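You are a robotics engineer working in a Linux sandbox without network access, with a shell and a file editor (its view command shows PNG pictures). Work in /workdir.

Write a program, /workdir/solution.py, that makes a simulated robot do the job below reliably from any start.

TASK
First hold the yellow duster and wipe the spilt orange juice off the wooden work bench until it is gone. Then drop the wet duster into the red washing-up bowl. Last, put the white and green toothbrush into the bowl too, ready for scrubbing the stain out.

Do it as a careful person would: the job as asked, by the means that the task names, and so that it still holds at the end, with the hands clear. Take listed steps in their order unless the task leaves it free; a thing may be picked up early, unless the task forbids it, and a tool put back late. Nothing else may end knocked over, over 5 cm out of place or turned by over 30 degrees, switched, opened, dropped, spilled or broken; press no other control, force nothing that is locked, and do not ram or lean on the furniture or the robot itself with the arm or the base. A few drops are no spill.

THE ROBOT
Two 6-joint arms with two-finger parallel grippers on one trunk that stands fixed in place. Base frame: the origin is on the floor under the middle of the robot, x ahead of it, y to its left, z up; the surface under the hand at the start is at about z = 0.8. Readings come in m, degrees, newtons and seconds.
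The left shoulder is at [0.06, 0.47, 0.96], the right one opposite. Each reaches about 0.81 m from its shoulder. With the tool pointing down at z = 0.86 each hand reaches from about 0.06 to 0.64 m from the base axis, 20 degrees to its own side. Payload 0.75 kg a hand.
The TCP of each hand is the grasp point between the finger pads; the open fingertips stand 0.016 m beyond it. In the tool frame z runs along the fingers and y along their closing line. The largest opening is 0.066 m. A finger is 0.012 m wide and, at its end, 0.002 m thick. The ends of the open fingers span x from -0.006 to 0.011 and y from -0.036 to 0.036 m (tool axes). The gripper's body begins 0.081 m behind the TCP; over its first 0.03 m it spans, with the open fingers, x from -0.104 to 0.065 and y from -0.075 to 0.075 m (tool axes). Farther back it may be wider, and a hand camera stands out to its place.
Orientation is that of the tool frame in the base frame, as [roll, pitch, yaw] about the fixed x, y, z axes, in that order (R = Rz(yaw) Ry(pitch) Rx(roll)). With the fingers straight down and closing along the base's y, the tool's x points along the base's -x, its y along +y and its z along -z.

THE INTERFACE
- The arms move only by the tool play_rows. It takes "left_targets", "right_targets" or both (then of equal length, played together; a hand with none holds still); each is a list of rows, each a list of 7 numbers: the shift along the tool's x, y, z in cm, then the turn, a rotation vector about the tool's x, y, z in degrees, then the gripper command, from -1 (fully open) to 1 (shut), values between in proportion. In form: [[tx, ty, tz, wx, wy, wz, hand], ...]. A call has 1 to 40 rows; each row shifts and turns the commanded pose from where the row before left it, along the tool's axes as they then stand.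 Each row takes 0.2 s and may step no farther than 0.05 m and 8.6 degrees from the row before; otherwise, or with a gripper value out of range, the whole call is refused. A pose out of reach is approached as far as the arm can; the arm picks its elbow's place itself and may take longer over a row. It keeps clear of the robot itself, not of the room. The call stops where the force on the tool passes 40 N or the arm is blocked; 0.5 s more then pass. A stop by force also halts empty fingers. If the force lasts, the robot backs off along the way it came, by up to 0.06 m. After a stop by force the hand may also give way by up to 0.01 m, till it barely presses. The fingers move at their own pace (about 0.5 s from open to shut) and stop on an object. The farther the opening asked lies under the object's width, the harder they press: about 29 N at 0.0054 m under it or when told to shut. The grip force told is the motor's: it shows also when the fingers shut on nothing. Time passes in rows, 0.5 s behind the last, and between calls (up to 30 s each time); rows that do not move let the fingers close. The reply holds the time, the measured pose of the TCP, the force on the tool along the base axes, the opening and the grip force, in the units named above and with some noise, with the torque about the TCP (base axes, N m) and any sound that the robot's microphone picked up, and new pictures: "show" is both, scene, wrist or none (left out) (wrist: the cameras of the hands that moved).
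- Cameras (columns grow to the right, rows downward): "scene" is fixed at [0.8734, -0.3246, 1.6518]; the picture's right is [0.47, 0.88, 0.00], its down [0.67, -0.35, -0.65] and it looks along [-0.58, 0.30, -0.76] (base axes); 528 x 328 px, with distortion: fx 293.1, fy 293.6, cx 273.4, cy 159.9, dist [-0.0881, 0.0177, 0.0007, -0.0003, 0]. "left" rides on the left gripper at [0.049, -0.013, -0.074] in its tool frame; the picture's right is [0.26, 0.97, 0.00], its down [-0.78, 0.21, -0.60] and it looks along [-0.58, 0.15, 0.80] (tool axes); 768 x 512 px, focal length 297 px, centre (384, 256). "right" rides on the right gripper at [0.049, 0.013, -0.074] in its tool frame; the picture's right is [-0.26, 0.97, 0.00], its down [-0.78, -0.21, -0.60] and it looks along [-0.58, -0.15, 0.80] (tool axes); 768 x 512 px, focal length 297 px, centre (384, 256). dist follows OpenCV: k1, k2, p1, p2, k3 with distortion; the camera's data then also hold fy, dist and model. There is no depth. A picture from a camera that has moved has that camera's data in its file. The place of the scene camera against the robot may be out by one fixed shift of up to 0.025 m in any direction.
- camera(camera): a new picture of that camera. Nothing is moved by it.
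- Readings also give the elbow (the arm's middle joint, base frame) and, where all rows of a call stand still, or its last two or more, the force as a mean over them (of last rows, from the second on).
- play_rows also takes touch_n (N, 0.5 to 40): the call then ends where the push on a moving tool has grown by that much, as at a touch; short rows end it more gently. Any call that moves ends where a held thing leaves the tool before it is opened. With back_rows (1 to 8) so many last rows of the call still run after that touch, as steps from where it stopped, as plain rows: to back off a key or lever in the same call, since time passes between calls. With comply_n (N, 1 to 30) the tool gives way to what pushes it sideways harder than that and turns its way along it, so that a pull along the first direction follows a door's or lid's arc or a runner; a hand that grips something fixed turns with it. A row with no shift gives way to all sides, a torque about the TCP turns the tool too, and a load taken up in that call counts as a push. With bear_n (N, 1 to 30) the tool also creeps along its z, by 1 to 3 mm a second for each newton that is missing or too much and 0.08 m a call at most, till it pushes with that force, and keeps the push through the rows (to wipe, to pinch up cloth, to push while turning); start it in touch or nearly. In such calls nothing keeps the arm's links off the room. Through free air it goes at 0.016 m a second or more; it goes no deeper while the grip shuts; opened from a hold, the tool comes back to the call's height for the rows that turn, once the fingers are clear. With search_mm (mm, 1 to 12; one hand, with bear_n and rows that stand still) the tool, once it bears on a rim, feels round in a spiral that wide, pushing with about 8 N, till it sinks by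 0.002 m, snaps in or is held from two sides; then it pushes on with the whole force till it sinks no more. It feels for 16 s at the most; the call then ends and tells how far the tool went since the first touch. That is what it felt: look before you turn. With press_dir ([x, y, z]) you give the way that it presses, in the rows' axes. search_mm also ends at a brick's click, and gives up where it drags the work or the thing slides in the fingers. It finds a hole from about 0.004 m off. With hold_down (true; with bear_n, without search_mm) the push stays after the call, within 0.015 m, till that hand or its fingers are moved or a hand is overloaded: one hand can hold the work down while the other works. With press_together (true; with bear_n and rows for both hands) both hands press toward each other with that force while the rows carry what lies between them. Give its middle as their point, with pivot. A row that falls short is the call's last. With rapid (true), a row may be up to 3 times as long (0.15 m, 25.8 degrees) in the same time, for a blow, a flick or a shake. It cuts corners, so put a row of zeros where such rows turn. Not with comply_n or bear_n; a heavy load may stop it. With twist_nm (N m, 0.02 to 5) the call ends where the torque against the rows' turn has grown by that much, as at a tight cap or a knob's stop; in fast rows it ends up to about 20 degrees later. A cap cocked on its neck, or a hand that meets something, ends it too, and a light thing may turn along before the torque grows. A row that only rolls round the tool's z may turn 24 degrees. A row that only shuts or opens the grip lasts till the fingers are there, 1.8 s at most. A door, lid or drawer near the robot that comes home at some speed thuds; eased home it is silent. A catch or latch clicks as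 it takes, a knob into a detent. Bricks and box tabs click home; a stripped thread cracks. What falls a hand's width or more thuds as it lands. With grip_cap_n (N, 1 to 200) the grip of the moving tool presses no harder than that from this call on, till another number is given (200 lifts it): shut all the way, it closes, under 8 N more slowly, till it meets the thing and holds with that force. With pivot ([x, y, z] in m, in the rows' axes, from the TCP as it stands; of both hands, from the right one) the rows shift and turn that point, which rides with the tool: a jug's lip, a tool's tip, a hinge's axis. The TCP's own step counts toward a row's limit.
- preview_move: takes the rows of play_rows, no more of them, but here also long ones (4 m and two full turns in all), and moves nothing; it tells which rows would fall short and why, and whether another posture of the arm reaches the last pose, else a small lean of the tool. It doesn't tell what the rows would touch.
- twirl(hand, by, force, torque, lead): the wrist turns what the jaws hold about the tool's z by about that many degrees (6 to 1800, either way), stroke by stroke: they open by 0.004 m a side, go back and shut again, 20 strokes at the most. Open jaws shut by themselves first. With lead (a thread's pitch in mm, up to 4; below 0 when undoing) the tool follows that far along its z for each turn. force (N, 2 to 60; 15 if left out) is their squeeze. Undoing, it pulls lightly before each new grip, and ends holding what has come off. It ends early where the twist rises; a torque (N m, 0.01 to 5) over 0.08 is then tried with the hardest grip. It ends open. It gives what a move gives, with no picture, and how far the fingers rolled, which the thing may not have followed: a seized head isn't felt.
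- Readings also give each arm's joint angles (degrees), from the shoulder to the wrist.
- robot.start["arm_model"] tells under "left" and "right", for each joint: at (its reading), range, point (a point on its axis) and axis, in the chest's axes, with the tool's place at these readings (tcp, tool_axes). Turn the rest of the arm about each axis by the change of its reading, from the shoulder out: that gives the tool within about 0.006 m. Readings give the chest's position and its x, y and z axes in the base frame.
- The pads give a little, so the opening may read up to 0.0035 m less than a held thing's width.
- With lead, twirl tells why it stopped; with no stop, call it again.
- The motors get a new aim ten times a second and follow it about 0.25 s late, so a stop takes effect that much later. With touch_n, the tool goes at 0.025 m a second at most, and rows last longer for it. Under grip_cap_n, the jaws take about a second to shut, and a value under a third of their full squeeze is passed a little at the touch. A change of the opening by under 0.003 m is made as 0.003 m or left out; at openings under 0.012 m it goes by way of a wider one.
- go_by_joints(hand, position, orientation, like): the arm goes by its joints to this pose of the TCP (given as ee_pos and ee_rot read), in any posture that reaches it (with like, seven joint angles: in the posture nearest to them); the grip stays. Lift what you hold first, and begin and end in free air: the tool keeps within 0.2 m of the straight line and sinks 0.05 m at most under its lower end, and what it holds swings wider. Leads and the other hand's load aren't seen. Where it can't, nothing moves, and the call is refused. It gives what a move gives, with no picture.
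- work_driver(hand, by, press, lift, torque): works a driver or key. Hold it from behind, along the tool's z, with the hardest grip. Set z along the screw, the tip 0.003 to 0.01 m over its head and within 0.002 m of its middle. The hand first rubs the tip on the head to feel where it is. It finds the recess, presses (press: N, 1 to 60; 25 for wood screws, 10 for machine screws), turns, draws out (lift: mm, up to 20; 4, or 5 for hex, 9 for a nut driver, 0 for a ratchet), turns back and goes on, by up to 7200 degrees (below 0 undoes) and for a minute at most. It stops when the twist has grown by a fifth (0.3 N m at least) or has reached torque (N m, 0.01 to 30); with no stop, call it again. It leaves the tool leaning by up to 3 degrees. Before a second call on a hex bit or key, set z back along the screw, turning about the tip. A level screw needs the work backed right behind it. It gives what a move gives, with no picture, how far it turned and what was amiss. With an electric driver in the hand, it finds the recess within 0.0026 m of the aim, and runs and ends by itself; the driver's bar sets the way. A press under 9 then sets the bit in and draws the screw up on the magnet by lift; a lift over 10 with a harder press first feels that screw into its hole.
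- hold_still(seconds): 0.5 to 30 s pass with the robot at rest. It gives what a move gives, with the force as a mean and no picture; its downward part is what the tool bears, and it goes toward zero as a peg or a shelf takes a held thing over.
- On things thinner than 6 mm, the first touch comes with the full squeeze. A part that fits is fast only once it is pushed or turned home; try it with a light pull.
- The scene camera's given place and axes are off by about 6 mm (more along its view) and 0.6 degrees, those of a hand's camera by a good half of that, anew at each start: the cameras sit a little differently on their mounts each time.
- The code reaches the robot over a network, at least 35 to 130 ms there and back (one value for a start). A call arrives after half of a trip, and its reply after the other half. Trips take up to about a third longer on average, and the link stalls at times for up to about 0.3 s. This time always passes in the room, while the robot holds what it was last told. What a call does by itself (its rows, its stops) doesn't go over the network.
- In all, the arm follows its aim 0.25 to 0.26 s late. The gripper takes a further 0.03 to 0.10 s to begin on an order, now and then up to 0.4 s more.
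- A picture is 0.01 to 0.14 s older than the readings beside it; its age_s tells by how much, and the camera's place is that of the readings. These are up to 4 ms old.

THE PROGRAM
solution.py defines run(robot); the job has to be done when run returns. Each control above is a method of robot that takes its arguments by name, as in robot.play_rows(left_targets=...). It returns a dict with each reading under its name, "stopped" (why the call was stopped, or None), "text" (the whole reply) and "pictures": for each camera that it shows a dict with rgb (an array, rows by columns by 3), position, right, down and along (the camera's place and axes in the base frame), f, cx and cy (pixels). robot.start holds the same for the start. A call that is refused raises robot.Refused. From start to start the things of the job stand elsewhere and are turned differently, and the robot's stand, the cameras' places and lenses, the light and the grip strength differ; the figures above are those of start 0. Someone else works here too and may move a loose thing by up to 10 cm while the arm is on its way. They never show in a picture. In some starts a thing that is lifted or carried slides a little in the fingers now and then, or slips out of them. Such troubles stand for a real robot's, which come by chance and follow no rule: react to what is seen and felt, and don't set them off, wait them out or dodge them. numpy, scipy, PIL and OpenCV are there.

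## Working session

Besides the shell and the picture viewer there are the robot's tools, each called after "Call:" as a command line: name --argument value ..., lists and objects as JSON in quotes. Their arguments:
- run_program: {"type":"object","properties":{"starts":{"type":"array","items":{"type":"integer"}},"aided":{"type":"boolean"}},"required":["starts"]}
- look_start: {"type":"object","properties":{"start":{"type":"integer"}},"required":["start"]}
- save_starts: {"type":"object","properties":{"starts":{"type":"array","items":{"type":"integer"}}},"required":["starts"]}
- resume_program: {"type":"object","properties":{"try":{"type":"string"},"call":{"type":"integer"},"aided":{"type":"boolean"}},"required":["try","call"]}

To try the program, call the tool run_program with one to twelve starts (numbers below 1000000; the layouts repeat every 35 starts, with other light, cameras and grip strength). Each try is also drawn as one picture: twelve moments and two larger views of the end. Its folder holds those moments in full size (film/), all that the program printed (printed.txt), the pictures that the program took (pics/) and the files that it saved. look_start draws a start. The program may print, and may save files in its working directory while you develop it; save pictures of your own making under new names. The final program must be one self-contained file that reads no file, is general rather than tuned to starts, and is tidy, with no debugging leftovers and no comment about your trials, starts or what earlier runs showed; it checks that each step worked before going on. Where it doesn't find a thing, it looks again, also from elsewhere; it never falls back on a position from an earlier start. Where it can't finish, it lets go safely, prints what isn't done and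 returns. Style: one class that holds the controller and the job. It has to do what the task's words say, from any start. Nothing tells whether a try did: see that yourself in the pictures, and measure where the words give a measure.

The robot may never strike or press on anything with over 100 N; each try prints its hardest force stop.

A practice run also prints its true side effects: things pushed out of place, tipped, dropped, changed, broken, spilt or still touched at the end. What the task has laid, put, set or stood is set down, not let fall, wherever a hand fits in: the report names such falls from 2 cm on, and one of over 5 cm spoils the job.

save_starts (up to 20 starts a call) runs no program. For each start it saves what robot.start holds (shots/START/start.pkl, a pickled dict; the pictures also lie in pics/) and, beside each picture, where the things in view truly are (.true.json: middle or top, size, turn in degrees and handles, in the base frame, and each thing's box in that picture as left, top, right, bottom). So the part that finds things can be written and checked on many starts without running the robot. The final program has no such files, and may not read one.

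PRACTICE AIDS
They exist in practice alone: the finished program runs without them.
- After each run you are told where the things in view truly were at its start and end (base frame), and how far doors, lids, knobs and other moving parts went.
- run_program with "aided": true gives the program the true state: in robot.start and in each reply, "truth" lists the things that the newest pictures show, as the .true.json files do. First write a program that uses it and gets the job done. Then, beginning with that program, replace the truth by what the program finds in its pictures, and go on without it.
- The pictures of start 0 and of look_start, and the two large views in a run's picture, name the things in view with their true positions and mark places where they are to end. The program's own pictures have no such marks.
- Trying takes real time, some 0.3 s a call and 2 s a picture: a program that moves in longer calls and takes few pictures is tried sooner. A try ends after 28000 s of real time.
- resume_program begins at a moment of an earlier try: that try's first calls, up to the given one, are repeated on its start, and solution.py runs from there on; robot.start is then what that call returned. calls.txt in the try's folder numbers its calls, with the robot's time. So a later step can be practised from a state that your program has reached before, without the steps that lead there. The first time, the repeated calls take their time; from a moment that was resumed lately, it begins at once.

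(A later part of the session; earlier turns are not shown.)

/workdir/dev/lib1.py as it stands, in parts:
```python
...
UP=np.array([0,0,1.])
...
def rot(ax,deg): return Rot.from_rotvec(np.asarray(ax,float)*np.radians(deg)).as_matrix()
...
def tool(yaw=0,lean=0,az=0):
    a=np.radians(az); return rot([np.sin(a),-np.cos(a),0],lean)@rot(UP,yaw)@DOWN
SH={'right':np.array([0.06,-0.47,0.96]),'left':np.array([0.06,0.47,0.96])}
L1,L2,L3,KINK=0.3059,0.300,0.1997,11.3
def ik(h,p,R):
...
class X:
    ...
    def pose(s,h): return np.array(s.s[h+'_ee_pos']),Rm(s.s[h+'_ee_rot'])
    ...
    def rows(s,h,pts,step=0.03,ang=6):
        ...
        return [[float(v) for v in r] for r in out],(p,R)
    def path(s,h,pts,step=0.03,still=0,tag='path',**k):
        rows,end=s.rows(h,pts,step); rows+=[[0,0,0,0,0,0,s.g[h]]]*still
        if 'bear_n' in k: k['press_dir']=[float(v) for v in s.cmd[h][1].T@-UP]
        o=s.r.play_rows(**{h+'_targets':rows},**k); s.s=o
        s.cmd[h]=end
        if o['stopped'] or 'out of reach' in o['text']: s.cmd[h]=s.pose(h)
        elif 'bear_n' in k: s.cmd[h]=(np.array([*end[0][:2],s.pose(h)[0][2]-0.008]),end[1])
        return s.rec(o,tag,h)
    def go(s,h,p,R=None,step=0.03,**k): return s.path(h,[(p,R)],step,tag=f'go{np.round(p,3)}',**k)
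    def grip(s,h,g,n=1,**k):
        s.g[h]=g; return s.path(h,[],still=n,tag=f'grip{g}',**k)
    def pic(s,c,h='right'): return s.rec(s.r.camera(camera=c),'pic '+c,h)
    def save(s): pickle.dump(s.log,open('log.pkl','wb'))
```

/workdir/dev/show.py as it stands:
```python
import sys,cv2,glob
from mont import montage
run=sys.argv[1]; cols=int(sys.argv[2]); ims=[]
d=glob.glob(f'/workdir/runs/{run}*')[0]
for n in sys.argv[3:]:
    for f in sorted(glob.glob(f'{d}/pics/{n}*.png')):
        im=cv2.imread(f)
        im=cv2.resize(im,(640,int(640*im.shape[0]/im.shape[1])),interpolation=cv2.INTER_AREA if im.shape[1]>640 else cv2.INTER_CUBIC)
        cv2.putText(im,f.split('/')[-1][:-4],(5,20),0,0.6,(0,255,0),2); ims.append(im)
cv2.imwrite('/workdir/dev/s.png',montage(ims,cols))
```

View /workdir/dev/s.png

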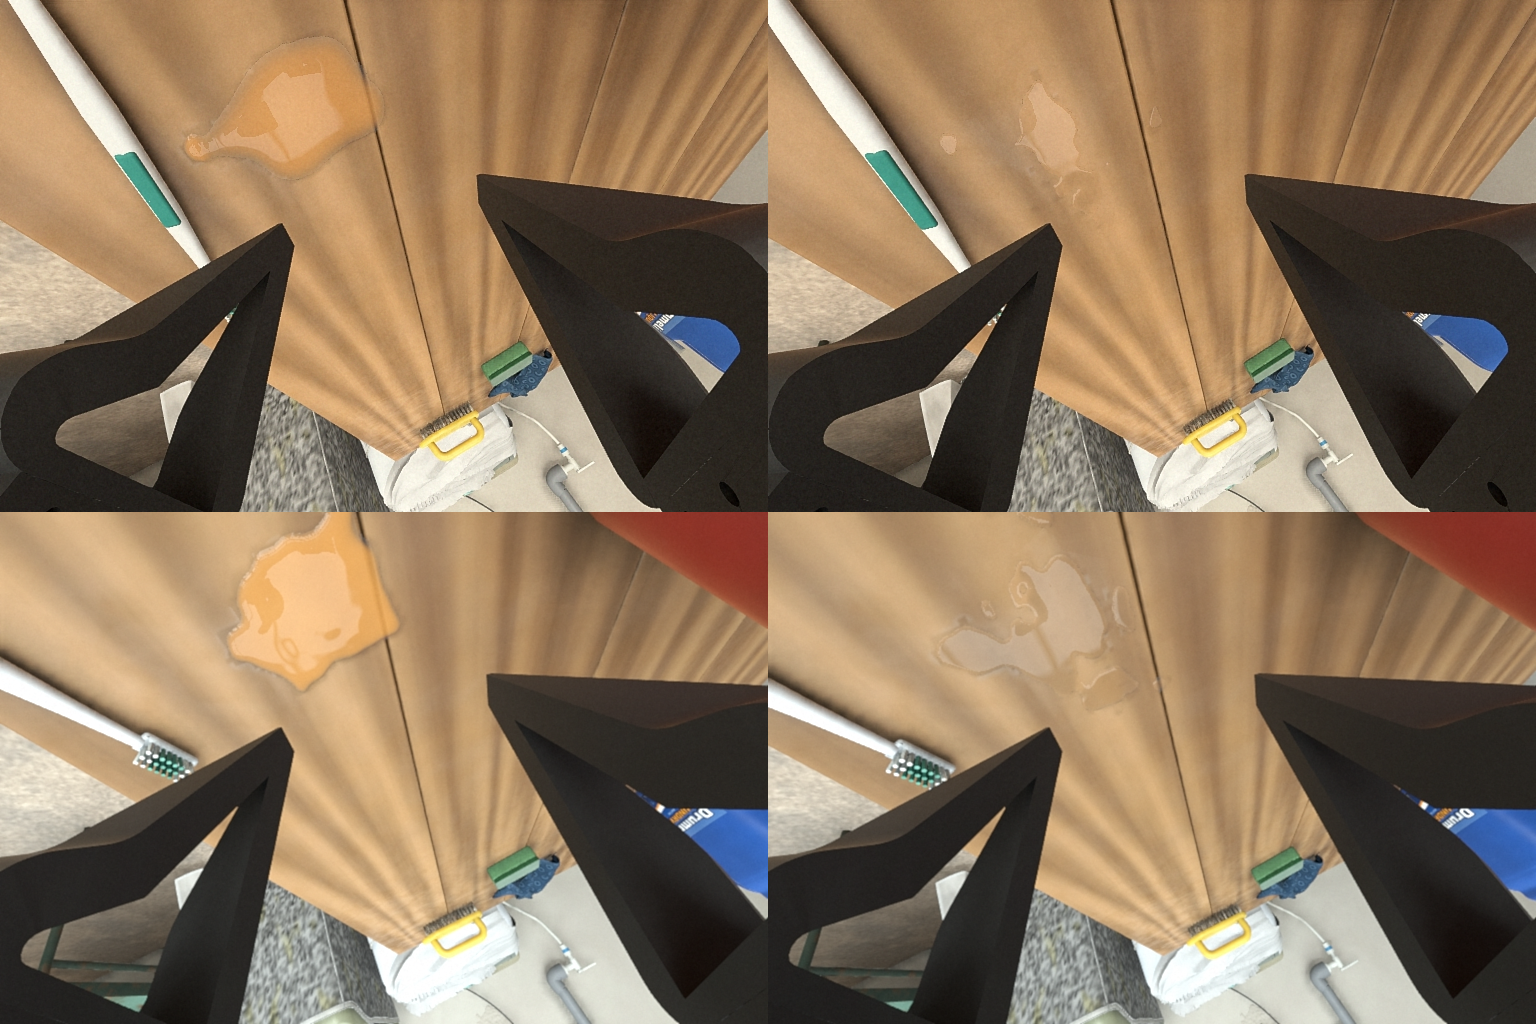

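```bash
cd /workdir/dev; python3 -c "
from lib1 import *
np.set_printoptions(precision=2,suppress=True)
for H in ([0.36,-0.06,1.0],[0.36,-0.17,1.0],[0.42,-0.10,1.0]):
  for psi in (0,20,40):
    for rr,rl in ((60,60),(75,55),(90,60)):
        u=rot(UP,psi)[:,0]
        Rr=rot(UP,psi)@rot([1,0,0],rr)@tool(0,30,0); Rl=rot(UP,psi)@rot([1,0,0],-rl)@tool(180)
        a=ik('right',H-0.03*u,Rr); b=ik('left',H+0.03*u,Rl)
        print(H,psi,rr,rl,None if a[0] is None else a[0].round(),round(a[1],2),None if b[0] is None else b[0].round(),round(b[1],2))
"
```

```text
[0.36, -0.06, 1.0] 0 60 60 [  57.    1.  124. -177.    9. -109.] 0.34 [  47.   30.   78.   64.   41. -172.] 0.51
[0.36, -0.06, 1.0] 0 75 55 [ 55.   4. 130. 172.  32. -92.] 0.31 [  48.   30.   74.   54.   43. -162.] 0.52
[0.36, -0.06, 1.0] 0 90 60 [ 54.  11. 133. 173.  54. -86.] 0.29 [  47.   30.   78.   64.   41. -172.] 0.51
[0.36, -0.06, 1.0] 20 60 60 [ 44.   3. 122.  99.  29. -42.] 0.35 [  53.   22.   90.   60.   17. -158.] 0.47
[0.36, -0.06, 1.0] 20 75 55 [ 42.   7. 126. 122.  44. -58.] 0.33 [  53.   23.   86.   39.   22. -137.] 0.48
[0.36, -0.06, 1.0] 20 90 60 [ 41.  14. 129. 134.  62. -64.] 0.31 [  53.   22.   90.   60.   17. -158.] 0.47
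[0.36, -0.06, 1.0] 40 60 60 [ 36.  10. 112.  80.  53. -38.] 0.39 [ 61.  20.  94. -55.  11. -30.] 0.46
[0.36, -0.06, 1.0] 40 75 55 [ 33.  15. 115.  95.  64. -45.] 0.38 [ 61.  21.  90. -30.  17. -55.] 0.47
[0.36, -0.06, 1.0] 40 90 60 [ 32.  21. 116. 106.  75. -49.] 0.37 [ 61.  20.  94. -55.  11. -30.] 0.46
[0.36, -0.17, 1.0] 0 60 60 [ 41. -14. 141. 127.  17. -61.] 0.26 [  55.   51.   39.   45.   45. -145.] 0.59
[0.36, -0.17, 1.0] 0 75 55 [ 38.  -9. 146. 146.  39. -75.] 0.23 [  55.   56.   28.   36.   53. -135.] 0.6
[0.36, -0.17, 1.0] 0 90 60 [ 37.   0. 150. 154.  63. -77.] 0.22 [  55.   51.   39.   45.   45. -145.] 0.59
[0.36, -0.17, 1.0] 20 60 60 [ 27.  -8. 135.  90.  43. -43.] 0.29 [  60.   41.   58.   22.   23. -116.] 0.56
[0.36, -0.17, 1.0] 20 75 55 [ 23.  -2. 139. 106.  58. -55.] 0.27 [  60.   43.   51.   15.   32. -109.] 0.57
[0.36, -0.17, 1.0] 20 90 60 [ 21.   6. 141. 117.  74. -61.] 0.26 [  60.   41.   58.   22.   23. -116.] 0.56
[0.36, -0.17, 1.0] 40 60 60 [ 19.   2. 123.  75.  66. -45.] 0.34 [ 67.  39.  61. -36.  25. -49.] 0.55
[0.36, -0.17, 1.0] 40 75 55 [ 16.   8. 125.  85.  76. -49.] 0.33 [ 66.  41.  55. -25.  33. -59.] 0.56
[0.36, -0.17, 1.0] 40 90 60 [ 15.  15. 126.  94.  87. -51.] 0.33 [ 67.  39.  61. -36.  25. -49.] 0.55
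[0.42, -0.1, 1.0] 0 60 60 [ 44.   2. 122. 126.  14. -59.] 0.34 [  46.   46.   49.   54.   49. -158.] 0.57
[0.42, -0.1, 1.0] 0 75 55 [ 41.   6. 128. 148.  34. -75.] 0.32 [  46.   48.   42.   45.   54. -149.] 0.58
[0.42, -0.1, 1.0] 0 90 60 [ 41.  12. 131. 156.  56. -76.] 0.31 [  46.   46.   49.   54.   49. -158.] 0.57
[0.42, -0.1, 1.0] 20 60 60 [ 33.   6. 117.  90.  39. -38.] 0.37 [  50.   36.   68.   44.   25. -142.] 0.53
[0.42, -0.1, 1.0] 20 75 55 [ 30.  11. 121. 109.  51. -51.] 0.35 [  51.   37.   62.   32.   31. -129.] 0.55
[0.42, -0.1, 1.0] 20 90 60 [ 29.  17. 123. 122.  66. -57.] 0.34 [  50.   36.   68.   44.   25. -142.] 0.53
[0.42, -0.1, 1.0] 40 60 60 [ 26.  15. 105.  75.  62. -37.] 0.42 [ 57.  32.  74. -23.  15. -64.] 0.52
[0.42, -0.1, 1.0] 40 75 55 [ 23.  20. 106.  88.  71. -42.] 0.41 [ 57.  33.  69. -14.  24. -73.] 0.53
[0.42, -0.1, 1.0] 40 90 60 [ 23.  26. 108.  99.  81. -44.] 0.4 [ 57.  32.  74. -23.  15. -64.] 0.52
```

```bash
cd /workdir; cat >> dev/lib1.py <<'E'
    def jgo(s,h,p,R,**k):
        q0=ik(h,*s.cmd[h])[0]; q1=ik(h,p,R)[0]
        if q0 is None: q0=np.array(s.s[h+'_joint angles'])[[0,1,3,4,5,6]]
        return s.path(h,[fk(h,q0+(q1-q0)*t) for t in np.linspace(0,1,int(np.abs(q1-q0).max()/7)+3)[1:]],step=0.045,ang=8.5,tag=f'jgo{np.round(p,3)}',**k)
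def fk(h,q):
    s=1 if h=='right' else -1; A=rot(UP,s*q[0]); Y=[0,1,0]
    F=A@rot(Y,q[1]+q[2]); R=F@Rot.from_euler('ZYZ',[s*q[3],q[4],s*q[5]],degrees=True).as_matrix()
    return SH[h]+L1*(A@rot(Y,q[1]+KINK))[:,2]+L2*F[:,2]+L3*R[:,2],R
E
python3 - <<'E'
s=open('/workdir/dev/lib1.py').read()
s=s.replace("def path(s,h,pts,step=0.03,still=0,tag='path',**k):\n        rows,end=s.rows(h,pts,step); rows+=[[0,0,0,0,0,0,s.g[h]]]*still",
"def path(s,h,pts,step=0.03,still=0,tag='path',ang=6,**k):\n        rows,end=s.rows(h,pts,step,ang); rows+=[[0,0,0,0,0,0,s.g[h]]]*still\n        while len(rows)>40:\n            s.r.play_rows(**{h+'_targets':rows[:40]}); rows=rows[40:]")
s=s.replace("    def pic(","""    def settle(s,h,p,R=None,n=3,tol=0.003):
        for i in range(n):
            e=np.array(p)-s.pose(h)[0]
            if np.linalg.norm(e)<tol: break
            s.go(h,s.cmd[h][0]+e,None if R is None else R@s.pose(h)[1].T@s.cmd[h][1])
    def pic(""")
open('/workdir/dev/lib1.py','w').write(s)
E
cat > dev/e3.py <<'E'
def run(robot):
    x=X(robot); h='right'
    D=np.array(x.tr['yellow duster']['centre']); D[2]=0; S=D+[0.238,-0.012,0]; B=np.array(x.tr['washing up bowl']['centre'])
    def tb(): print('   TB',x.tr['old toothbrush'],'DU',x.tr['yellow duster']['centre'])
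    try:
        R=tool(0,15,70); R2=tool(0,25,50)
        x.go(h,S+[0,0,0.9],R2,show='wrist')
        x.go(h,D+[0,0,0.92],R,show='wrist')
        x.go(h,D+[0,0,0.825],R)
        x.grip(h,-1,6,bear_n=3)
        x.grip(h,1,2,bear_n=3)
        x.go(h,D+[0,0,0.93],R)
        for k in range(3):
            x.path(h,[(S+[-0.10,0,0.93],R2),(S+[-0.06,0,0.82],R2)])
            x.grip(h,1,3,bear_n=3)
            z=x.cmd[h][0][2]
            x.path(h,[(S+[0.05,0.02,z],None),(S+[-0.05,0.0,z],None),(S+[0.05,-0.02,z],None),(S+[-0.06,-0.01,z],None)],step=0.015,bear_n=3); tb()
            x.path(h,[(S+[-0.06,0,0.94],None),(S+[0,-0.09,0.94],R2)],show='both'); tb()
        az=np.degrees(np.arctan2(*(B-SH[h])[1::-1])); e=np.array([np.cos(np.radians(az)),np.sin(np.radians(az)),0])
        x.go(h,S+[-0.1,0,1.13],tool(az,50,az))
        P=SH[h]+e*min(0.72,np.linalg.norm((B-SH[h])[:2])-0.03); P[2]=1.10
        x.go(h,P,tool(az,60,az))
        x.grip(h,-1,5); tb()
        x.go(h,S+[-0.1,0,1.1],tool(az,50,az))
        x.go(h,S+[0,0,0.9],R2,show='both'); tb()
        T=x.tr['old toothbrush']; c=np.array(T['centre']); u=rot(UP,T['yaw'])[:,0]
        if u@(c-SH[h])<0: u=-u
        a=np.degrees(np.arctan2(u[1],u[0])); G=c-0.04*u; G[2]=0.82
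        x.go(h,G+[-0.03,0,0.14],tool(a,10,a),show='wrist')
        Rg=tool(a,30,a)
        x.go(h,G+[0,0,0.09],Rg,show='wrist')
        x.g[h]=-0.3
        x.go(h,G+[0,0,0.03],Rg); x.settle(h,G+[0,0,0.03],Rg); x.pic(h)
        x.go(h,x.cmd[h][0]-[0,0,0.03],None,step=0.01)
        x.grip(h,-0.3,6,bear_n=2,show='wrist'); tb()
        x.grip(h,1,2,show='wrist'); tb()
        x.go(h,G+[0,0,0.08],Rg,show='both'); tb()
        H=D+[0.1,0,1.0]; psi=15; u=rot(UP,psi)[:,0]
        Rr=rot(UP,psi)@rot([1,0,0],70)@tool(0,30,0); Rl=rot(UP,psi)@rot([1,0,0],-55)@tool(180)
        Pr=H-0.03*u-0.013*Rr[:,2]; Pl=H+0.03*u-0.004*Rl[:,2]
        x.jgo('left',Pl-0.11*Rl[:,2]+[0,0,0.0],Rl,show='both')
        x.jgo(h,Pr,Rr); x.settle(h,Pr,Rr); x.pic('scene'); x.pic('left'); x.pic('right'); tb()
        x.go('left',Pl-0.06*Rl[:,2],Rl); x.settle('left',Pl-0.06*Rl[:,2],Rl); x.pic('left'); x.pic('right')
        x.go('left',x.cmd['left'][0]+0.06*Rl[:,2],None,step=0.01); x.settle('left',Pl,Rl); x.pic('left'); x.pic('right'); x.pic('scene');tb()
        x.grip('left',1,2,show='both'); tb()
        x.grip(h,-1,2,show='both'); tb()
        x.go(h,Pr-0.1*Rr[:,2],Rr,show='both'); tb()
        x.jgo(h,np.array([0.3,-0.35,1.08]),tool(0,10,0))
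        h='left'
        Rb=tool(180-60)
        x.jgo(h,B*[1,1,0]+[0,0,1.02],Rb,show='both'); tb()
        x.go(h,B*[1,1,0]+[0,0,0.88],Rb,show='both'); tb()
        x.grip(h,1,20,bear_n=2,show='both'); tb()
        x.grip(h,-0.2,3,show='both'); tb()
        x.go(h,B*[1,1,0]+[0,0,1.05],Rb,show='both'); tb()
    finally: x.save()
E
cat dev/lib1.py dev/e3.py > solution.py; cd dev; python3 -c "
from lib1 import *
for y in (120,-60,180,90,-90): print(ik('left',[0.42,0.17,0.82],tool(y)), fk('left',ik('left',[0.42,0.17,0.82],tool(y))[0])[0])"
```

```text
(array([ 39.80557109,  33.11618634,  88.84349727,  -0.        ,
        58.04031638, 159.80557109]), np.float64(0.4724024661239608)) [0.42 0.17 0.82]
(array([ 39.80557109,  33.11618634,  88.84349727,  -0.        ,
        58.04031638, -20.19442891]), np.float64(0.4724024661239608)) [0.42 0.17 0.82]
(array([  39.80557109,   33.11618634,   88.84349727,   -0.        ,
         58.04031638, -140.19442891]), np.float64(0.4724024661239608)) [0.42 0.17 0.82]
(array([ 39.80557109,  33.11618634,  88.84349727,  -0.        ,
        58.04031638, 129.80557109]), np.float64(0.4724024661239608)) [0.42 0.17 0.82]
(array([ 39.80557109,  33.11618634,  88.84349727,  -0.        ,
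        58.04031638, -50.19442891]), np.float64(0.4724024661239608)) [0.42 0.17 0.82]
```

```bash
cd /workdir; sed -i 's/Rb=tool(180-60)/Rb=tool(-90); B=B+[0,0.025,0]/' dev/e3.py; cat dev/lib1.py dev/e3.py > solution.py
```

```text
(no output)
```

Call:
run_program --starts '[7]' --aided true

```text
start 7: the program ran to its end; ended at 114 s after 60 calls; force stops 0; side effects: old toothbrush was let fall 2 cm into its place; picture: runs/005_start7/film.png
truly, at the start (base frame, m): yellow duster middle [0.291, -0.093, 0.814], its own corners [[0.394, -0.061, 0.802], [0.368, -0.13, 0.81], [0.176, -0.159, 0.788], [0.276, 0.003, 0.801]], 32% lying open; washing up bowl middle [0.42, 0.17, 0.875], turned -90.0 degrees; old toothbrush middle [0.485, -0.226, 0.808], turned 15.0 degrees; clothes peg middle [0.27, 0.41, 0.805], turned -111.0 degrees; clothes peg middle [0.34, 0.406, 0.805], turned -103.0 degrees
truly, at the end (base frame, m): yellow duster middle [0.417, 0.145, 0.826], its own corners [[0.449, 0.106, 0.805], [0.423, 0.145, 0.814], [0.389, 0.148, 0.812], [0.404, 0.24, 0.811]], 22% lying open; washing up bowl middle [0.42, 0.17, 0.875], turned -90.0 degrees; old toothbrush middle [0.421, 0.157, 0.854], turned 93.0 degrees; clothes peg middle [0.41, 0.402, 0.805], turned -75.0 degrees; clothes peg middle [0.34, 0.406, 0.805], turned -103.0 degrees; clothes peg middle [0.27, 0.41, 0.805], turned -111.0 degrees; left bench drawer middle [0.465, -0.051, 0.677], slid to 0.0 (shut 0.0, open 0.32)
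truly, parts that move: left bench drawer slides from 0 (shut) to 320 (open) mm: 0 at the start, 0 to 0 on the way, 0 at the end
 {'name': 'old toothbrush', 'centre': [0.382, -0.091, 0.999], 'size': [0.178, 0.012, 0.016], 'yaw': 13.0, 'tilt': 69, 'foot_top_z': [0.99, 1.009]} DU [0.418, 0.145, 0.83]
53 grip-1 t 95.4 [0.3582, -0.1123, 1.0086] err [-1. -6. -8.] F [5.5, 0.3, -4.7] w 0.0658 0.1 q [36, 2, 0, 128, 115, 40, -54]
   TB {'name': 'old toothbrush', 'centre': [0.383, -0.092, 1.001], 'size': [0.178, 0.012, 0.016], 'yaw': 17.0, 'tilt': 67, 'foot_top_z': [0.989, 1.013]} DU [0.418, 0.145, 0.83]
54 go[ 0.331 -0.204  1.033] t 96.8 [0.3314, -0.2077, 1.027] err [ 0. -3. -6.] F [12.7, 6.7, -3.3] w 0.0658 0.0 q [20, -13, 0, 140, 98, 51, -44]
   TB {'name': 'old toothbrush', 'centre': [0.383, -0.092, 1.002], 'size': [0.178, 0.012, 0.016], 'yaw': 17.0, 'tilt': 67, 'foot_top_z': [0.99, 1.013]} DU [0.418, 0.145, 0.83]
55 jgo[ 0.3  -0.35  1.08] t 100.6 [0.2979, -0.3555, 1.0699] err [ -2.  -5. -10.] F [3.0, -0.6, -8.6] w 0.0658 0.2 q [28, -23, 0, 112, -3, 84, 28]
56 jgo[0.42  0.195 1.02 ] t 104.0 [0.4209, 0.1895, 1.0104] err [  1.  -6. -10.] F [15.7, -12.9, 3.2] w 0.0118 21.9 q [38, 20, 0, 72, 1, 89, -53]
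   TB {'name': 'old toothbrush', 'centre': [0.423, 0.151, 1.014], 'size': [0.178, 0.012, 0.016], 'yaw': 92.0, 'tilt': 123, 'foot_top_z': [1.003, 1.024]} DU [0.418, 0.145, 0.83]
57 go[0.42  0.195 0.88 ] t 105.5 [0.4203, 0.1928, 0.8878] err [ 0. -2.  8.] F [2.7, -2.9, 5.8] w 0.0118 22.2 q [37, 24, 0, 90, 0, 65, -53]
   TB {'name': 'old toothbrush', 'centre': [0.423, 0.155, 0.891], 'size': [0.178, 0.012, 0.016], 'yaw': 93.0, 'tilt': 121, 'foot_top_z': [0.879, 0.903]} DU [0.418, 0.145, 0.83]
58 grip1 t 110.1 [0.4205, 0.1931, 0.8718] err [ 1. -2.  8.] F [3.2, -2.9, 6.1] w 0.0118 21.9 q [37, 26, 0, 91, 0, 63, -53]
   TB {'name': 'old toothbrush', 'centre': [0.424, 0.155, 0.875], 'size': [0.178, 0.012, 0.016], 'yaw': 93.0, 'tilt': 121, 'foot_top_z': [0.864, 0.887]} DU [0.418, 0.145, 0.828]
59 grip-0.2 t 111.5 [0.4201, 0.1934, 0.871] err [ 0. -2.  7.] F [-0.6, -0.3, 3.8] w 0.0398 0.0 q [37, 26, 0, 91, 1, 63, -53]
   TB {'name': 'old toothbrush', 'centre': [0.421, 0.157, 0.854], 'size': [0.178, 0.012, 0.016], 'yaw': 93.0, 'tilt': 103, 'foot_top_z': [0.846, 0.862]} DU [0.417, 0.145, 0.826]
60 go[0.42  0.195 1.05 ] t 113.5 [0.4188, 0.1959, 1.039] err [ -1.   1. -11.] F [-2.1, 0.5, -8.0] w 0.0398 0.1 q [37, 20, 0, 67, 1, 95, -53]
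   TB {'name': 'old toothbrush', 'centre': [0.421, 0.157, 0.854], 'size': [0.178, 0.012, 0.016], 'yaw': 93.0, 'tilt': 103, 'foot_top_z': [0.846, 0.862]} DU [0.417, 0.145, 0.826]
```

```bash
cd /workdir; sed -e "s/'name': 'old toothbrush', //; s/'size': \[0.178, 0.012, 0.016\], //" runs/005_start7/printed.txt | sed -n '1,200p' | cut -c1-170 | sed -n '5,80p'; ls runs/005_start7/pics | grep png | tr '\n' ' '
```

```text
5 grip1 t 10.6 [0.2932, -0.0883, 0.8232] err [2. 5. 8.] F [-0.2, 0.6, 11.3] w 0.0032 21.8 q [57, 22, 0, 110, 7, 32, 52]
6 go[ 0.291 -0.093  0.93 ] t 12.0 [0.2884, -0.0973, 0.9098] err [ -3.  -4. -20.] F [-1.1, 0.3, -9.8] w 0.0029 21.7 q [57, 13, 0, 104, 5, 50, 54]
7 path t 14.4 [0.4635, -0.1047, 0.8261] err [-5.  0.  6.] F [-12.4, -9.4, 7.4] w 0.0029 21.1 q [40, 33, 0, 92, 9, 30, 34]
8 grip1 t 15.5 [0.4642, -0.1042, 0.8261] err [-5.  1.  8.] F [-11.9, -8.8, 7.5] w 0.0029 21.3 q [40, 33, 0, 92, 9, 30, 34]
9 path t 22.2 [0.4813, -0.1168, 0.8234] err [12. -2.  8.] F [18.7, 7.8, 8.3] w 0.0029 21.3 q [38, 34, 0, 92, 11, 28, 31]
   TB {'centre': [0.485, -0.226, 0.808], 'yaw': 15.0, 'tilt': 0, 'foot_top_z': [0.8, 0.816]} DU [0.445, -0.119, 0.81]
10 path t 24.5 [0.522, -0.1971, 0.9171] err [ -7.  -2. -23.] F [-4.6, -1.6, -6.4] w 0.0029 21.0 q [27, 26, 0, 85, 13, 49, 20]
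   TB {'centre': [0.485, -0.226, 0.808], 'yaw': 15.0, 'tilt': 0, 'foot_top_z': [0.8, 0.816]} DU [0.489, -0.187, 0.857]
11 path t 26.9 [0.4628, -0.1061, 0.8226] err [-6. -1.  3.] F [-13.3, -10.7, 9.2] w 0.0029 21.0 q [40, 33, 0, 92, 9, 30, 33]
12 grip1 t 28.1 [0.4638, -0.1056, 0.8226] err [-5. -1.  8.] F [-12.9, -9.9, 8.5] w 0.0029 21.2 q [40, 34, 0, 92, 9, 30, 33]
13 path t 34.6 [0.4787, -0.1165, 0.8216] err [10. -2.  8.] F [17.2, 8.2, 7.6] w 0.0029 21.5 q [38, 34, 0, 92, 11, 28, 30]
   TB {'centre': [0.485, -0.226, 0.808], 'yaw': 15.0, 'tilt': 0, 'foot_top_z': [0.8, 0.816]} DU [0.46, -0.128, 0.811]
14 path t 37.0 [0.5231, -0.1989, 0.9183] err [ -6.  -4. -22.] F [-5.2, -2.7, -7.7] w 0.0029 21.9 q [27, 25, 0, 85, 14, 49, 20]
   TB {'centre': [0.485, -0.226, 0.808], 'yaw': 15.0, 'tilt': 0, 'foot_top_z': [0.8, 0.816]} DU [0.501, -0.189, 0.857]
15 path t 39.4 [0.4638, -0.1071, 0.8238] err [-5. -2.  4.] F [-13.4, -9.2, 8.9] w 0.0029 21.3 q [40, 33, 0, 92, 9, 30, 33]
16 grip1 t 40.5 [0.4651, -0.1063, 0.8236] err [-4. -1.  8.] F [-13.6, -10.0, 10.0] w 0.0029 20.9 q [40, 34, 0, 92, 10, 30, 33]
17 path t 47.1 [0.4792, -0.117, 0.8232] err [10. -2.  8.] F [16.5, 8.5, 9.2] w 0.0029 21.4 q [38, 34, 0, 92, 11, 28, 30]
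   TB {'centre': [0.485, -0.226, 0.808], 'yaw': 15.0, 'tilt': 0, 'foot_top_z': [0.8, 0.816]} DU [0.456, -0.126, 0.811]
18 path t 49.7 [0.5236, -0.2, 0.9185] err [ -5.  -5. -21.] F [-5.4, -1.7, -6.9] w 0.0029 21.5 q [26, 25, 0, 85, 14, 49, 19]
   TB {'centre': [0.485, -0.226, 0.808], 'yaw': 15.0, 'tilt': 0, 'foot_top_z': [0.8, 0.816]} DU [0.499, -0.188, 0.857]
19 go[ 0.429 -0.105  1.13 ] t 52.5 [0.4312, -0.1094, 1.1071] err [  2.  -4. -23.] F [0.7, 1.1, -7.6] w 0.0029 21.1 q [38, 4, 0, 89, 25, 45, -33]
20 go[0.405 0.144 1.1  ] t 54.9 [0.4193, 0.1252, 1.1018] err [ 14. -19.   2.] F [-10.4, -35.0, -9.8] w 0.0029 20.7 q [59, 36, 0, 48, 1, 36, 2]
21 grip-1 t 56.8 [0.4193, 0.1265, 1.1022] err [ 14. -17.   2.] F [-2.0, -17.5, -1.2] w 0.0658 0.0 q [59, 36, 0, 47, 0, 36, 2]
   TB {'centre': [0.485, -0.226, 0.808], 'yaw': 15.0, 'tilt': 0, 'foot_top_z': [0.8, 0.816]} DU [0.418, 0.145, 0.83]
22 go[ 0.429 -0.105  1.1  ] t 59.2 [0.4316, -0.1064, 1.0842] err [  3.  -1. -16.] F [14.7, 12.1, 2.9] w 0.0658 0.1 q [38, 4, 0, 94, 28, 39, -38]
23 go[ 0.529 -0.105  0.9  ] t 61.9 [0.5239, -0.1086, 0.8976] err [-5. -4. -2.] F [-17.5, -11.8, -1.4] w 0.0658 0.1 q [36, 35, 0, 73, 9, 48, 31]
   TB {'centre': [0.485, -0.226, 0.808], 'yaw': 15.0, 'tilt': 0, 'foot_top_z': [0.8, 0.816]} DU [0.418, 0.145, 0.83]
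24 go[ 0.416 -0.236  0.96 ] t 63.9 [0.4164, -0.2386, 0.9449] err [  0.  -2. -15.] F [14.0, 10.5, -0.7] w 0.0658 0.1 q [34, 10, 0, 100, -3, 62, 21]
25 go[ 0.446 -0.236  0.91 ] t 65.3 [0.4454, -0.2401, 0.9027] err [-1. -4. -7.] F [9.7, 6.1, 1.4] w 0.0658 0.0 q [35, 9, 0, 115, -19, 29, 35]
26 go[ 0.446 -0.236  0.85 ] t 66.3 [0.4459, -0.2401, 0.8537] err [-0. -4.  4.] F [2.6, 1.8, 5.7] w 0.0429 0.0 q [35, 15, 0, 119, -30, 19, 47]
27 go[ 0.447 -0.233  0.846] t 67.0 [0.4428, -0.2379, 0.8444] err [-4. -5. -2.] F [-11.9, -8.4, 2.3] w 0.0429 0.0 q [36, 16, 0, 118, -31, 20, 47]
28 go[ 0.45  -0.231  0.852] t 67.8 [0.4458, -0.2357, 0.8474] err [-5. -5. -4.] F [-10.3, -7.3, 0.2] w 0.0429 0.0 q [36, 17, 0, 118, -30, 20, 47]
29 pic right
30 go[ 0.45  -0.231  0.822] t 69.2 [0.4508, -0.2325, 0.8236] err [ 0. -1.  2.] F [3.2, 1.9, 6.9] w 0.0429 0.1 q [36, 21, 0, 118, -40, 16, 56]
31 grip-0.3 t 71.0 [0.451, -0.2324, 0.8184] err [ 1. -1.  8.] F [-3.2, -1.8, 10.1] w 0.0429 0.1 q [36, 21, 0, 118, -42, 15, 60]
   TB {'centre': [0.485, -0.226, 0.808], 'yaw': 15.0, 'tilt': 0, 'foot_top_z': [0.8, 0.816]} DU [0.418, 0.145, 0.83]
32 grip1 t 72.2 [0.4517, -0.2328, 0.8185] err [ 1. -2.  8.] F [-2.8, -2.2, 10.3] w 0.0109 22.2 q [36, 21, 0, 118, -43, 15, 61]
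   TB {'centre': [0.484, -0.22, 0.808], 'yaw': 14.0, 'tilt': 0, 'foot_top_z': [0.8, 0.816]} DU [0.418, 0.145, 0.83]
33 go[ 0.446 -0.236  0.9  ] t 73.3 [0.4388, -0.2405, 0.8834] err [ -8.  -4. -17.] F [-0.8, 0.1, -9.7] w 0.0111 21.8 q [36, 11, 0, 116, -22, 28, 37]
   TB {'centre': [0.472, -0.229, 0.872], 'yaw': 14.0, 'tilt': 2, 'foot_top_z': [0.861, 0.883]} DU [0.418, 0.145, 0.83]
34 jgo[0.396 0.005 1.065] t 80.1 [0.396, 0.0026, 1.0558] err [  0.  -2. -10.] F [11.6, -12.7, 2.7] w 0.066 0.0 q [46, 15, 0, 86, 42, 36, -143]
35 jgo[ 0.358 -0.113  1.004] t 84.9 [0.3581, -0.1159, 0.9937] err [ -0.  -3. -10.] F [12.5, 9.6, -5.1] w 0.0109 21.8 q [35, 3, 0, 129, 113, 41, -54]
36 go[ 0.359 -0.109  1.014] t 85.7 [0.3577, -0.1156, 1.0015] err [ -1.  -6. -13.] F [4.8, 0.9, -8.2] w 0.0109 21.2 q [35, 2, 0, 129, 114, 40, -54]
37 go[ 0.36  -0.106  1.016] t 86.4 [0.3567, -0.1135, 1.0023] err [ -3.  -7. -14.] F [0.5, -2.6, -8.6] w 0.0109 22.0 q [36, 2, 0, 128, 114, 40, -54]
38 pic scene
39 pic left
40 pic right
   TB {'centre': [0.38, -0.09, 0.992], 'yaw': 16.0, 'tilt': 69, 'foot_top_z': [0.979, 1.004]} DU [0.418, 0.145, 0.83]
41 go[ 0.406 -0.035  1.037] t 87.6 [0.4039, -0.031, 1.0395] err [-3.  4.  3.] F [-11.6, 13.1, -3.6] w 0.066 0.0 q [49, 21, 0, 81, 42, 33, -143]
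42 go[ 0.409 -0.038  1.034] t 88.3 [0.4067, -0.0351, 1.0353] err [-2.  3.  1.] F [-11.1, 13.3, -1.2] w 0.066 0.0 q [49, 22, 0, 80, 42, 33, -143]
43 pic left
44 pic right
45 go[ 0.422 -0.086  1.   ] t 90.2 [0.4217, -0.0824, 1.0005] err [0. 3. 1.] F [-12.4, 16.0, -1.2] w 0.066 0.0 q [51, 33, 0, 69, 40, 32, -140]
46 go[ 0.419 -0.085  1.001] t 91.0 [0.4208, -0.0843, 1.001] err [ 2.  1. -0.] F [2.8, 0.3, 2.1] w 0.066 0.1 q [51, 33, 0, 69, 39, 31, -139]
47 go[ 0.417 -0.083  1.003] t 91.8 [0.4197, -0.0829, 0.9962] err [ 2.  0. -6.] F [9.1, -9.5, 2.5] w 0.066 0.0 q [51, 33, 0, 70, 39, 31, -139]
48 go[ 0.417 -0.082  1.009] t 92.5 [0.4176, -0.0828, 0.9955] err [  1.  -1. -13.] F [0.5, -2.7, -3.9] w 0.066 0.0 q [51, 33, 0, 70, 40, 32, -139]
49 pic left
50 pic right
51 pic scene
   TB {'centre': [0.381, -0.089, 0.995], 'yaw': 16.0, 'tilt': 69, 'foot_top_z': [0.984, 1.007]} DU [0.418, 0.145, 0.83]
52 grip1 t 94.0 [0.4181, -0.0827, 0.9962] err [  1.  -0. -12.] F [6.1, -7.8, -0.8] w 0.013 21.9 q [51, 33, 0, 70, 40, 32, -141]
   TB {'centre': [0.382, -0.091, 0.999], 'yaw': 13.0, 'tilt': 69, 'foot_top_z': [0.99, 1.009]} DU [0.418, 0.145, 0.83]
53 grip-1 t 95.4 [0.3582, -0.1123, 1.0086] err [-1. -6. -8.] F [5.5, 0.3, -4.7] w 0.0658 0.1 q [36, 2, 0, 128, 115, 40, -54]
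   TB {'centre': [0.383, -0.092, 1.001], 'yaw': 17.0, 'tilt': 67, 'foot_top_z': [0.989, 1.013]} DU [0.418, 0.145, 0.83]
54 go[ 0.331 -0.204  1.033] t 96.8 [0.3314, -0.2077, 1.027] err [ 0. -3. -6.] F [12.7, 6.7, -3.3] w 0.0658 0.0 q [20, -13, 0, 140, 98, 51, -44]
   TB {'centre': [0.383, -0.092, 1.002], 'yaw': 17.0, 'tilt': 67, 'foot_top_z': [0.99, 1.013]} DU [0.418, 0.145, 0.83]
55 jgo[ 0.3  -0.35  1.08] t 100.6 [0.2979, -0.3555, 1.0699] err [ -2.  -5. -10.] F [3.0, -0.6, -8.6] w 0.0658 0.2 q [28, -23, 0, 112, -3, 84, 28]
56 jgo[0.42  0.195 1.02 ] t 104.0 [0.4209, 0.1895, 1.0104] err [  1.  -6. -10.] F [15.7, -12.9, 3.2] w 0.0118 21.9 q [38, 20, 0, 72, 1, 89, -53]
   TB {'centre': [0.423, 0.151, 1.014], 'yaw': 92.0, 'tilt': 123, 'foot_top_z': [1.003, 1.024]} DU [0.418, 0.145, 0.83]
57 go[0.42  0.195 0.88 ] t 105.5 [0.4203, 0.1928, 0.8878] err [ 0. -2.  8.] F [2.7, -2.9, 5.8] w 0.0118 22.2 q [37, 24, 0, 90, 0, 65, -53]
   TB {'centre': [0.423, 0.155, 0.891], 'yaw': 93.0, 'tilt': 121, 'foot_top_z': [0.879, 0.903]} DU [0.418, 0.145, 0.83]
58 grip1 t 110.1 [0.4205, 0.1931, 0.8718] err [ 1. -2.  8.] F [3.2, -2.9, 6.1] w 0.0118 21.9 q [37, 26, 0, 91, 0, 63, -53]
   TB {'centre': [0.424, 0.155, 0.875], 'yaw': 93.0, 'tilt': 121, 'foot_top_z': [0.864, 0.887]} DU [0.418, 0.145, 0.828]
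59 grip-0.2 t 111.5 [0.4201, 0.1934, 0.871] err [ 0. -2.  7.] F [-0.6, -0.3, 3.8] w 0.0398 0.0 q [37, 26, 0, 91, 1, 63, -53]
   TB {'centre': [0.421, 0.157, 0.854], 'yaw': 93.0, 'tilt': 103, 'foot_top_z': [0.846, 0.862]} DU [0.417, 0.145, 0.826]
60 go[0.42  0.195 1.05 ] t 113.5 [0.4188, 0.1959, 1.039] err [ -1.   1. -11.] F [-2.1, 0.5, -8.0] w 0.0398 0.1 q [37, 20, 0, 67, 1, 95, -53]
000_left.png 000_right.png 000_scene.png 001_right.png 002_right.png 013_right.png 013_scene.png 018_right.png 018_scene.png 023_right.png 023_scene.png 029_right.png 029_scene.png 030_right.png 031_right.png 036_right.png 038_right.png 039_right.png 041_right.png 041_scene.png 042_left.png 042_scene.png 047_scene.png 048_left.png 049_right.png 052_left.png 053_right.png 059_left.png 060_right.png 061_scene.png 062_left.png 062_scene.png 063_right.png 063_scene.png 064_right.png 064_scene.png 066_left.png 066_scene.png 067_left.png 067_scene.png 068_left.png 068_scene.png 069_left.png 069_scene.png 070_left.png 070_scene.png 
```

View /workdir/runs/005_start7/film.png

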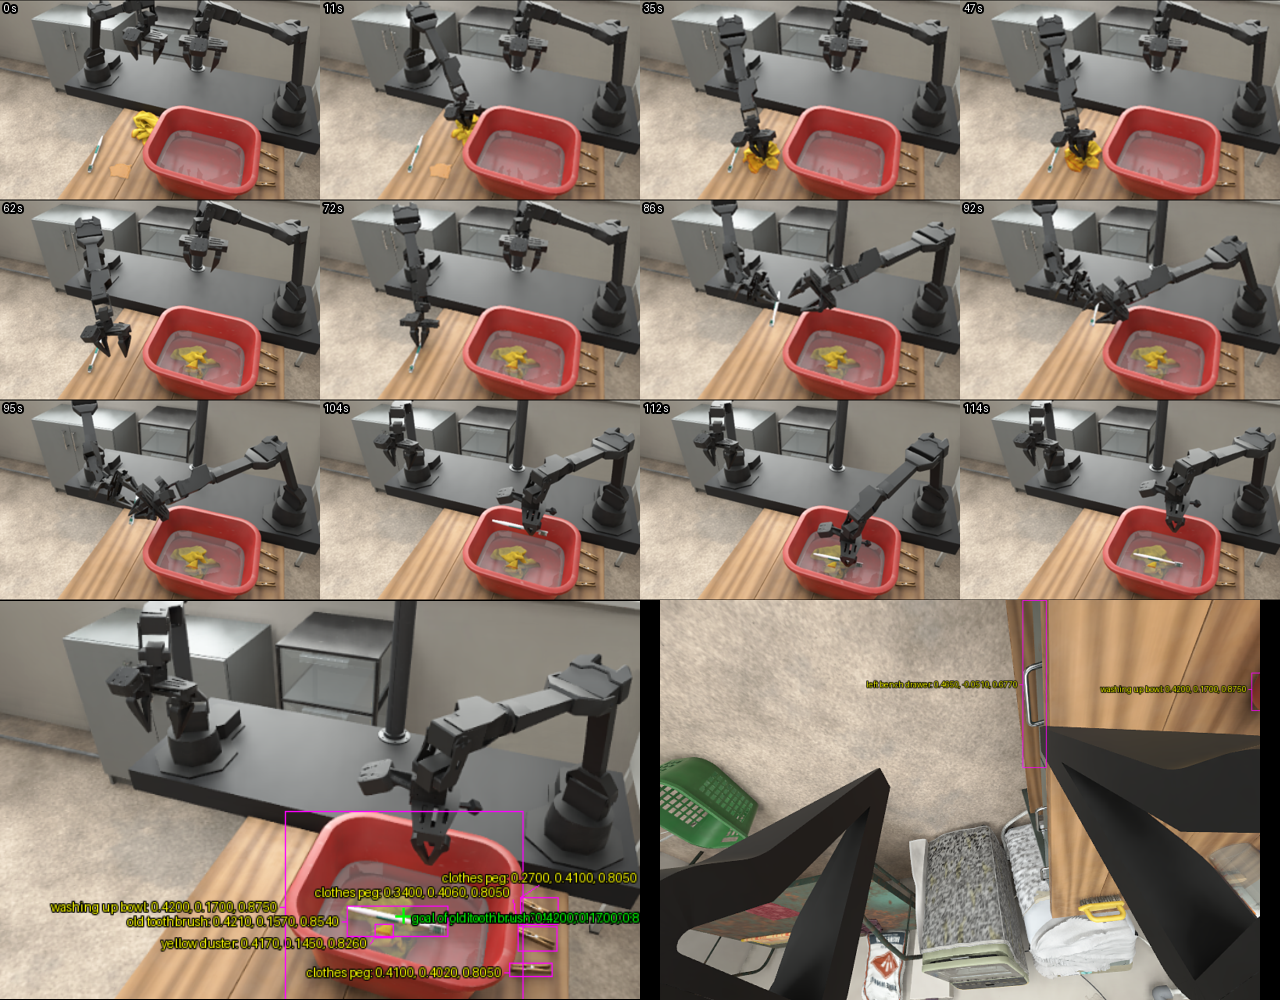

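```bash
cd /workdir/dev; python3 show.py 005 3 013_r 018_r 029_r 030_r 036_r 039_r 048_l 052_l 059_l 049_r 066_l 069_l
```

```text
(no output)
```

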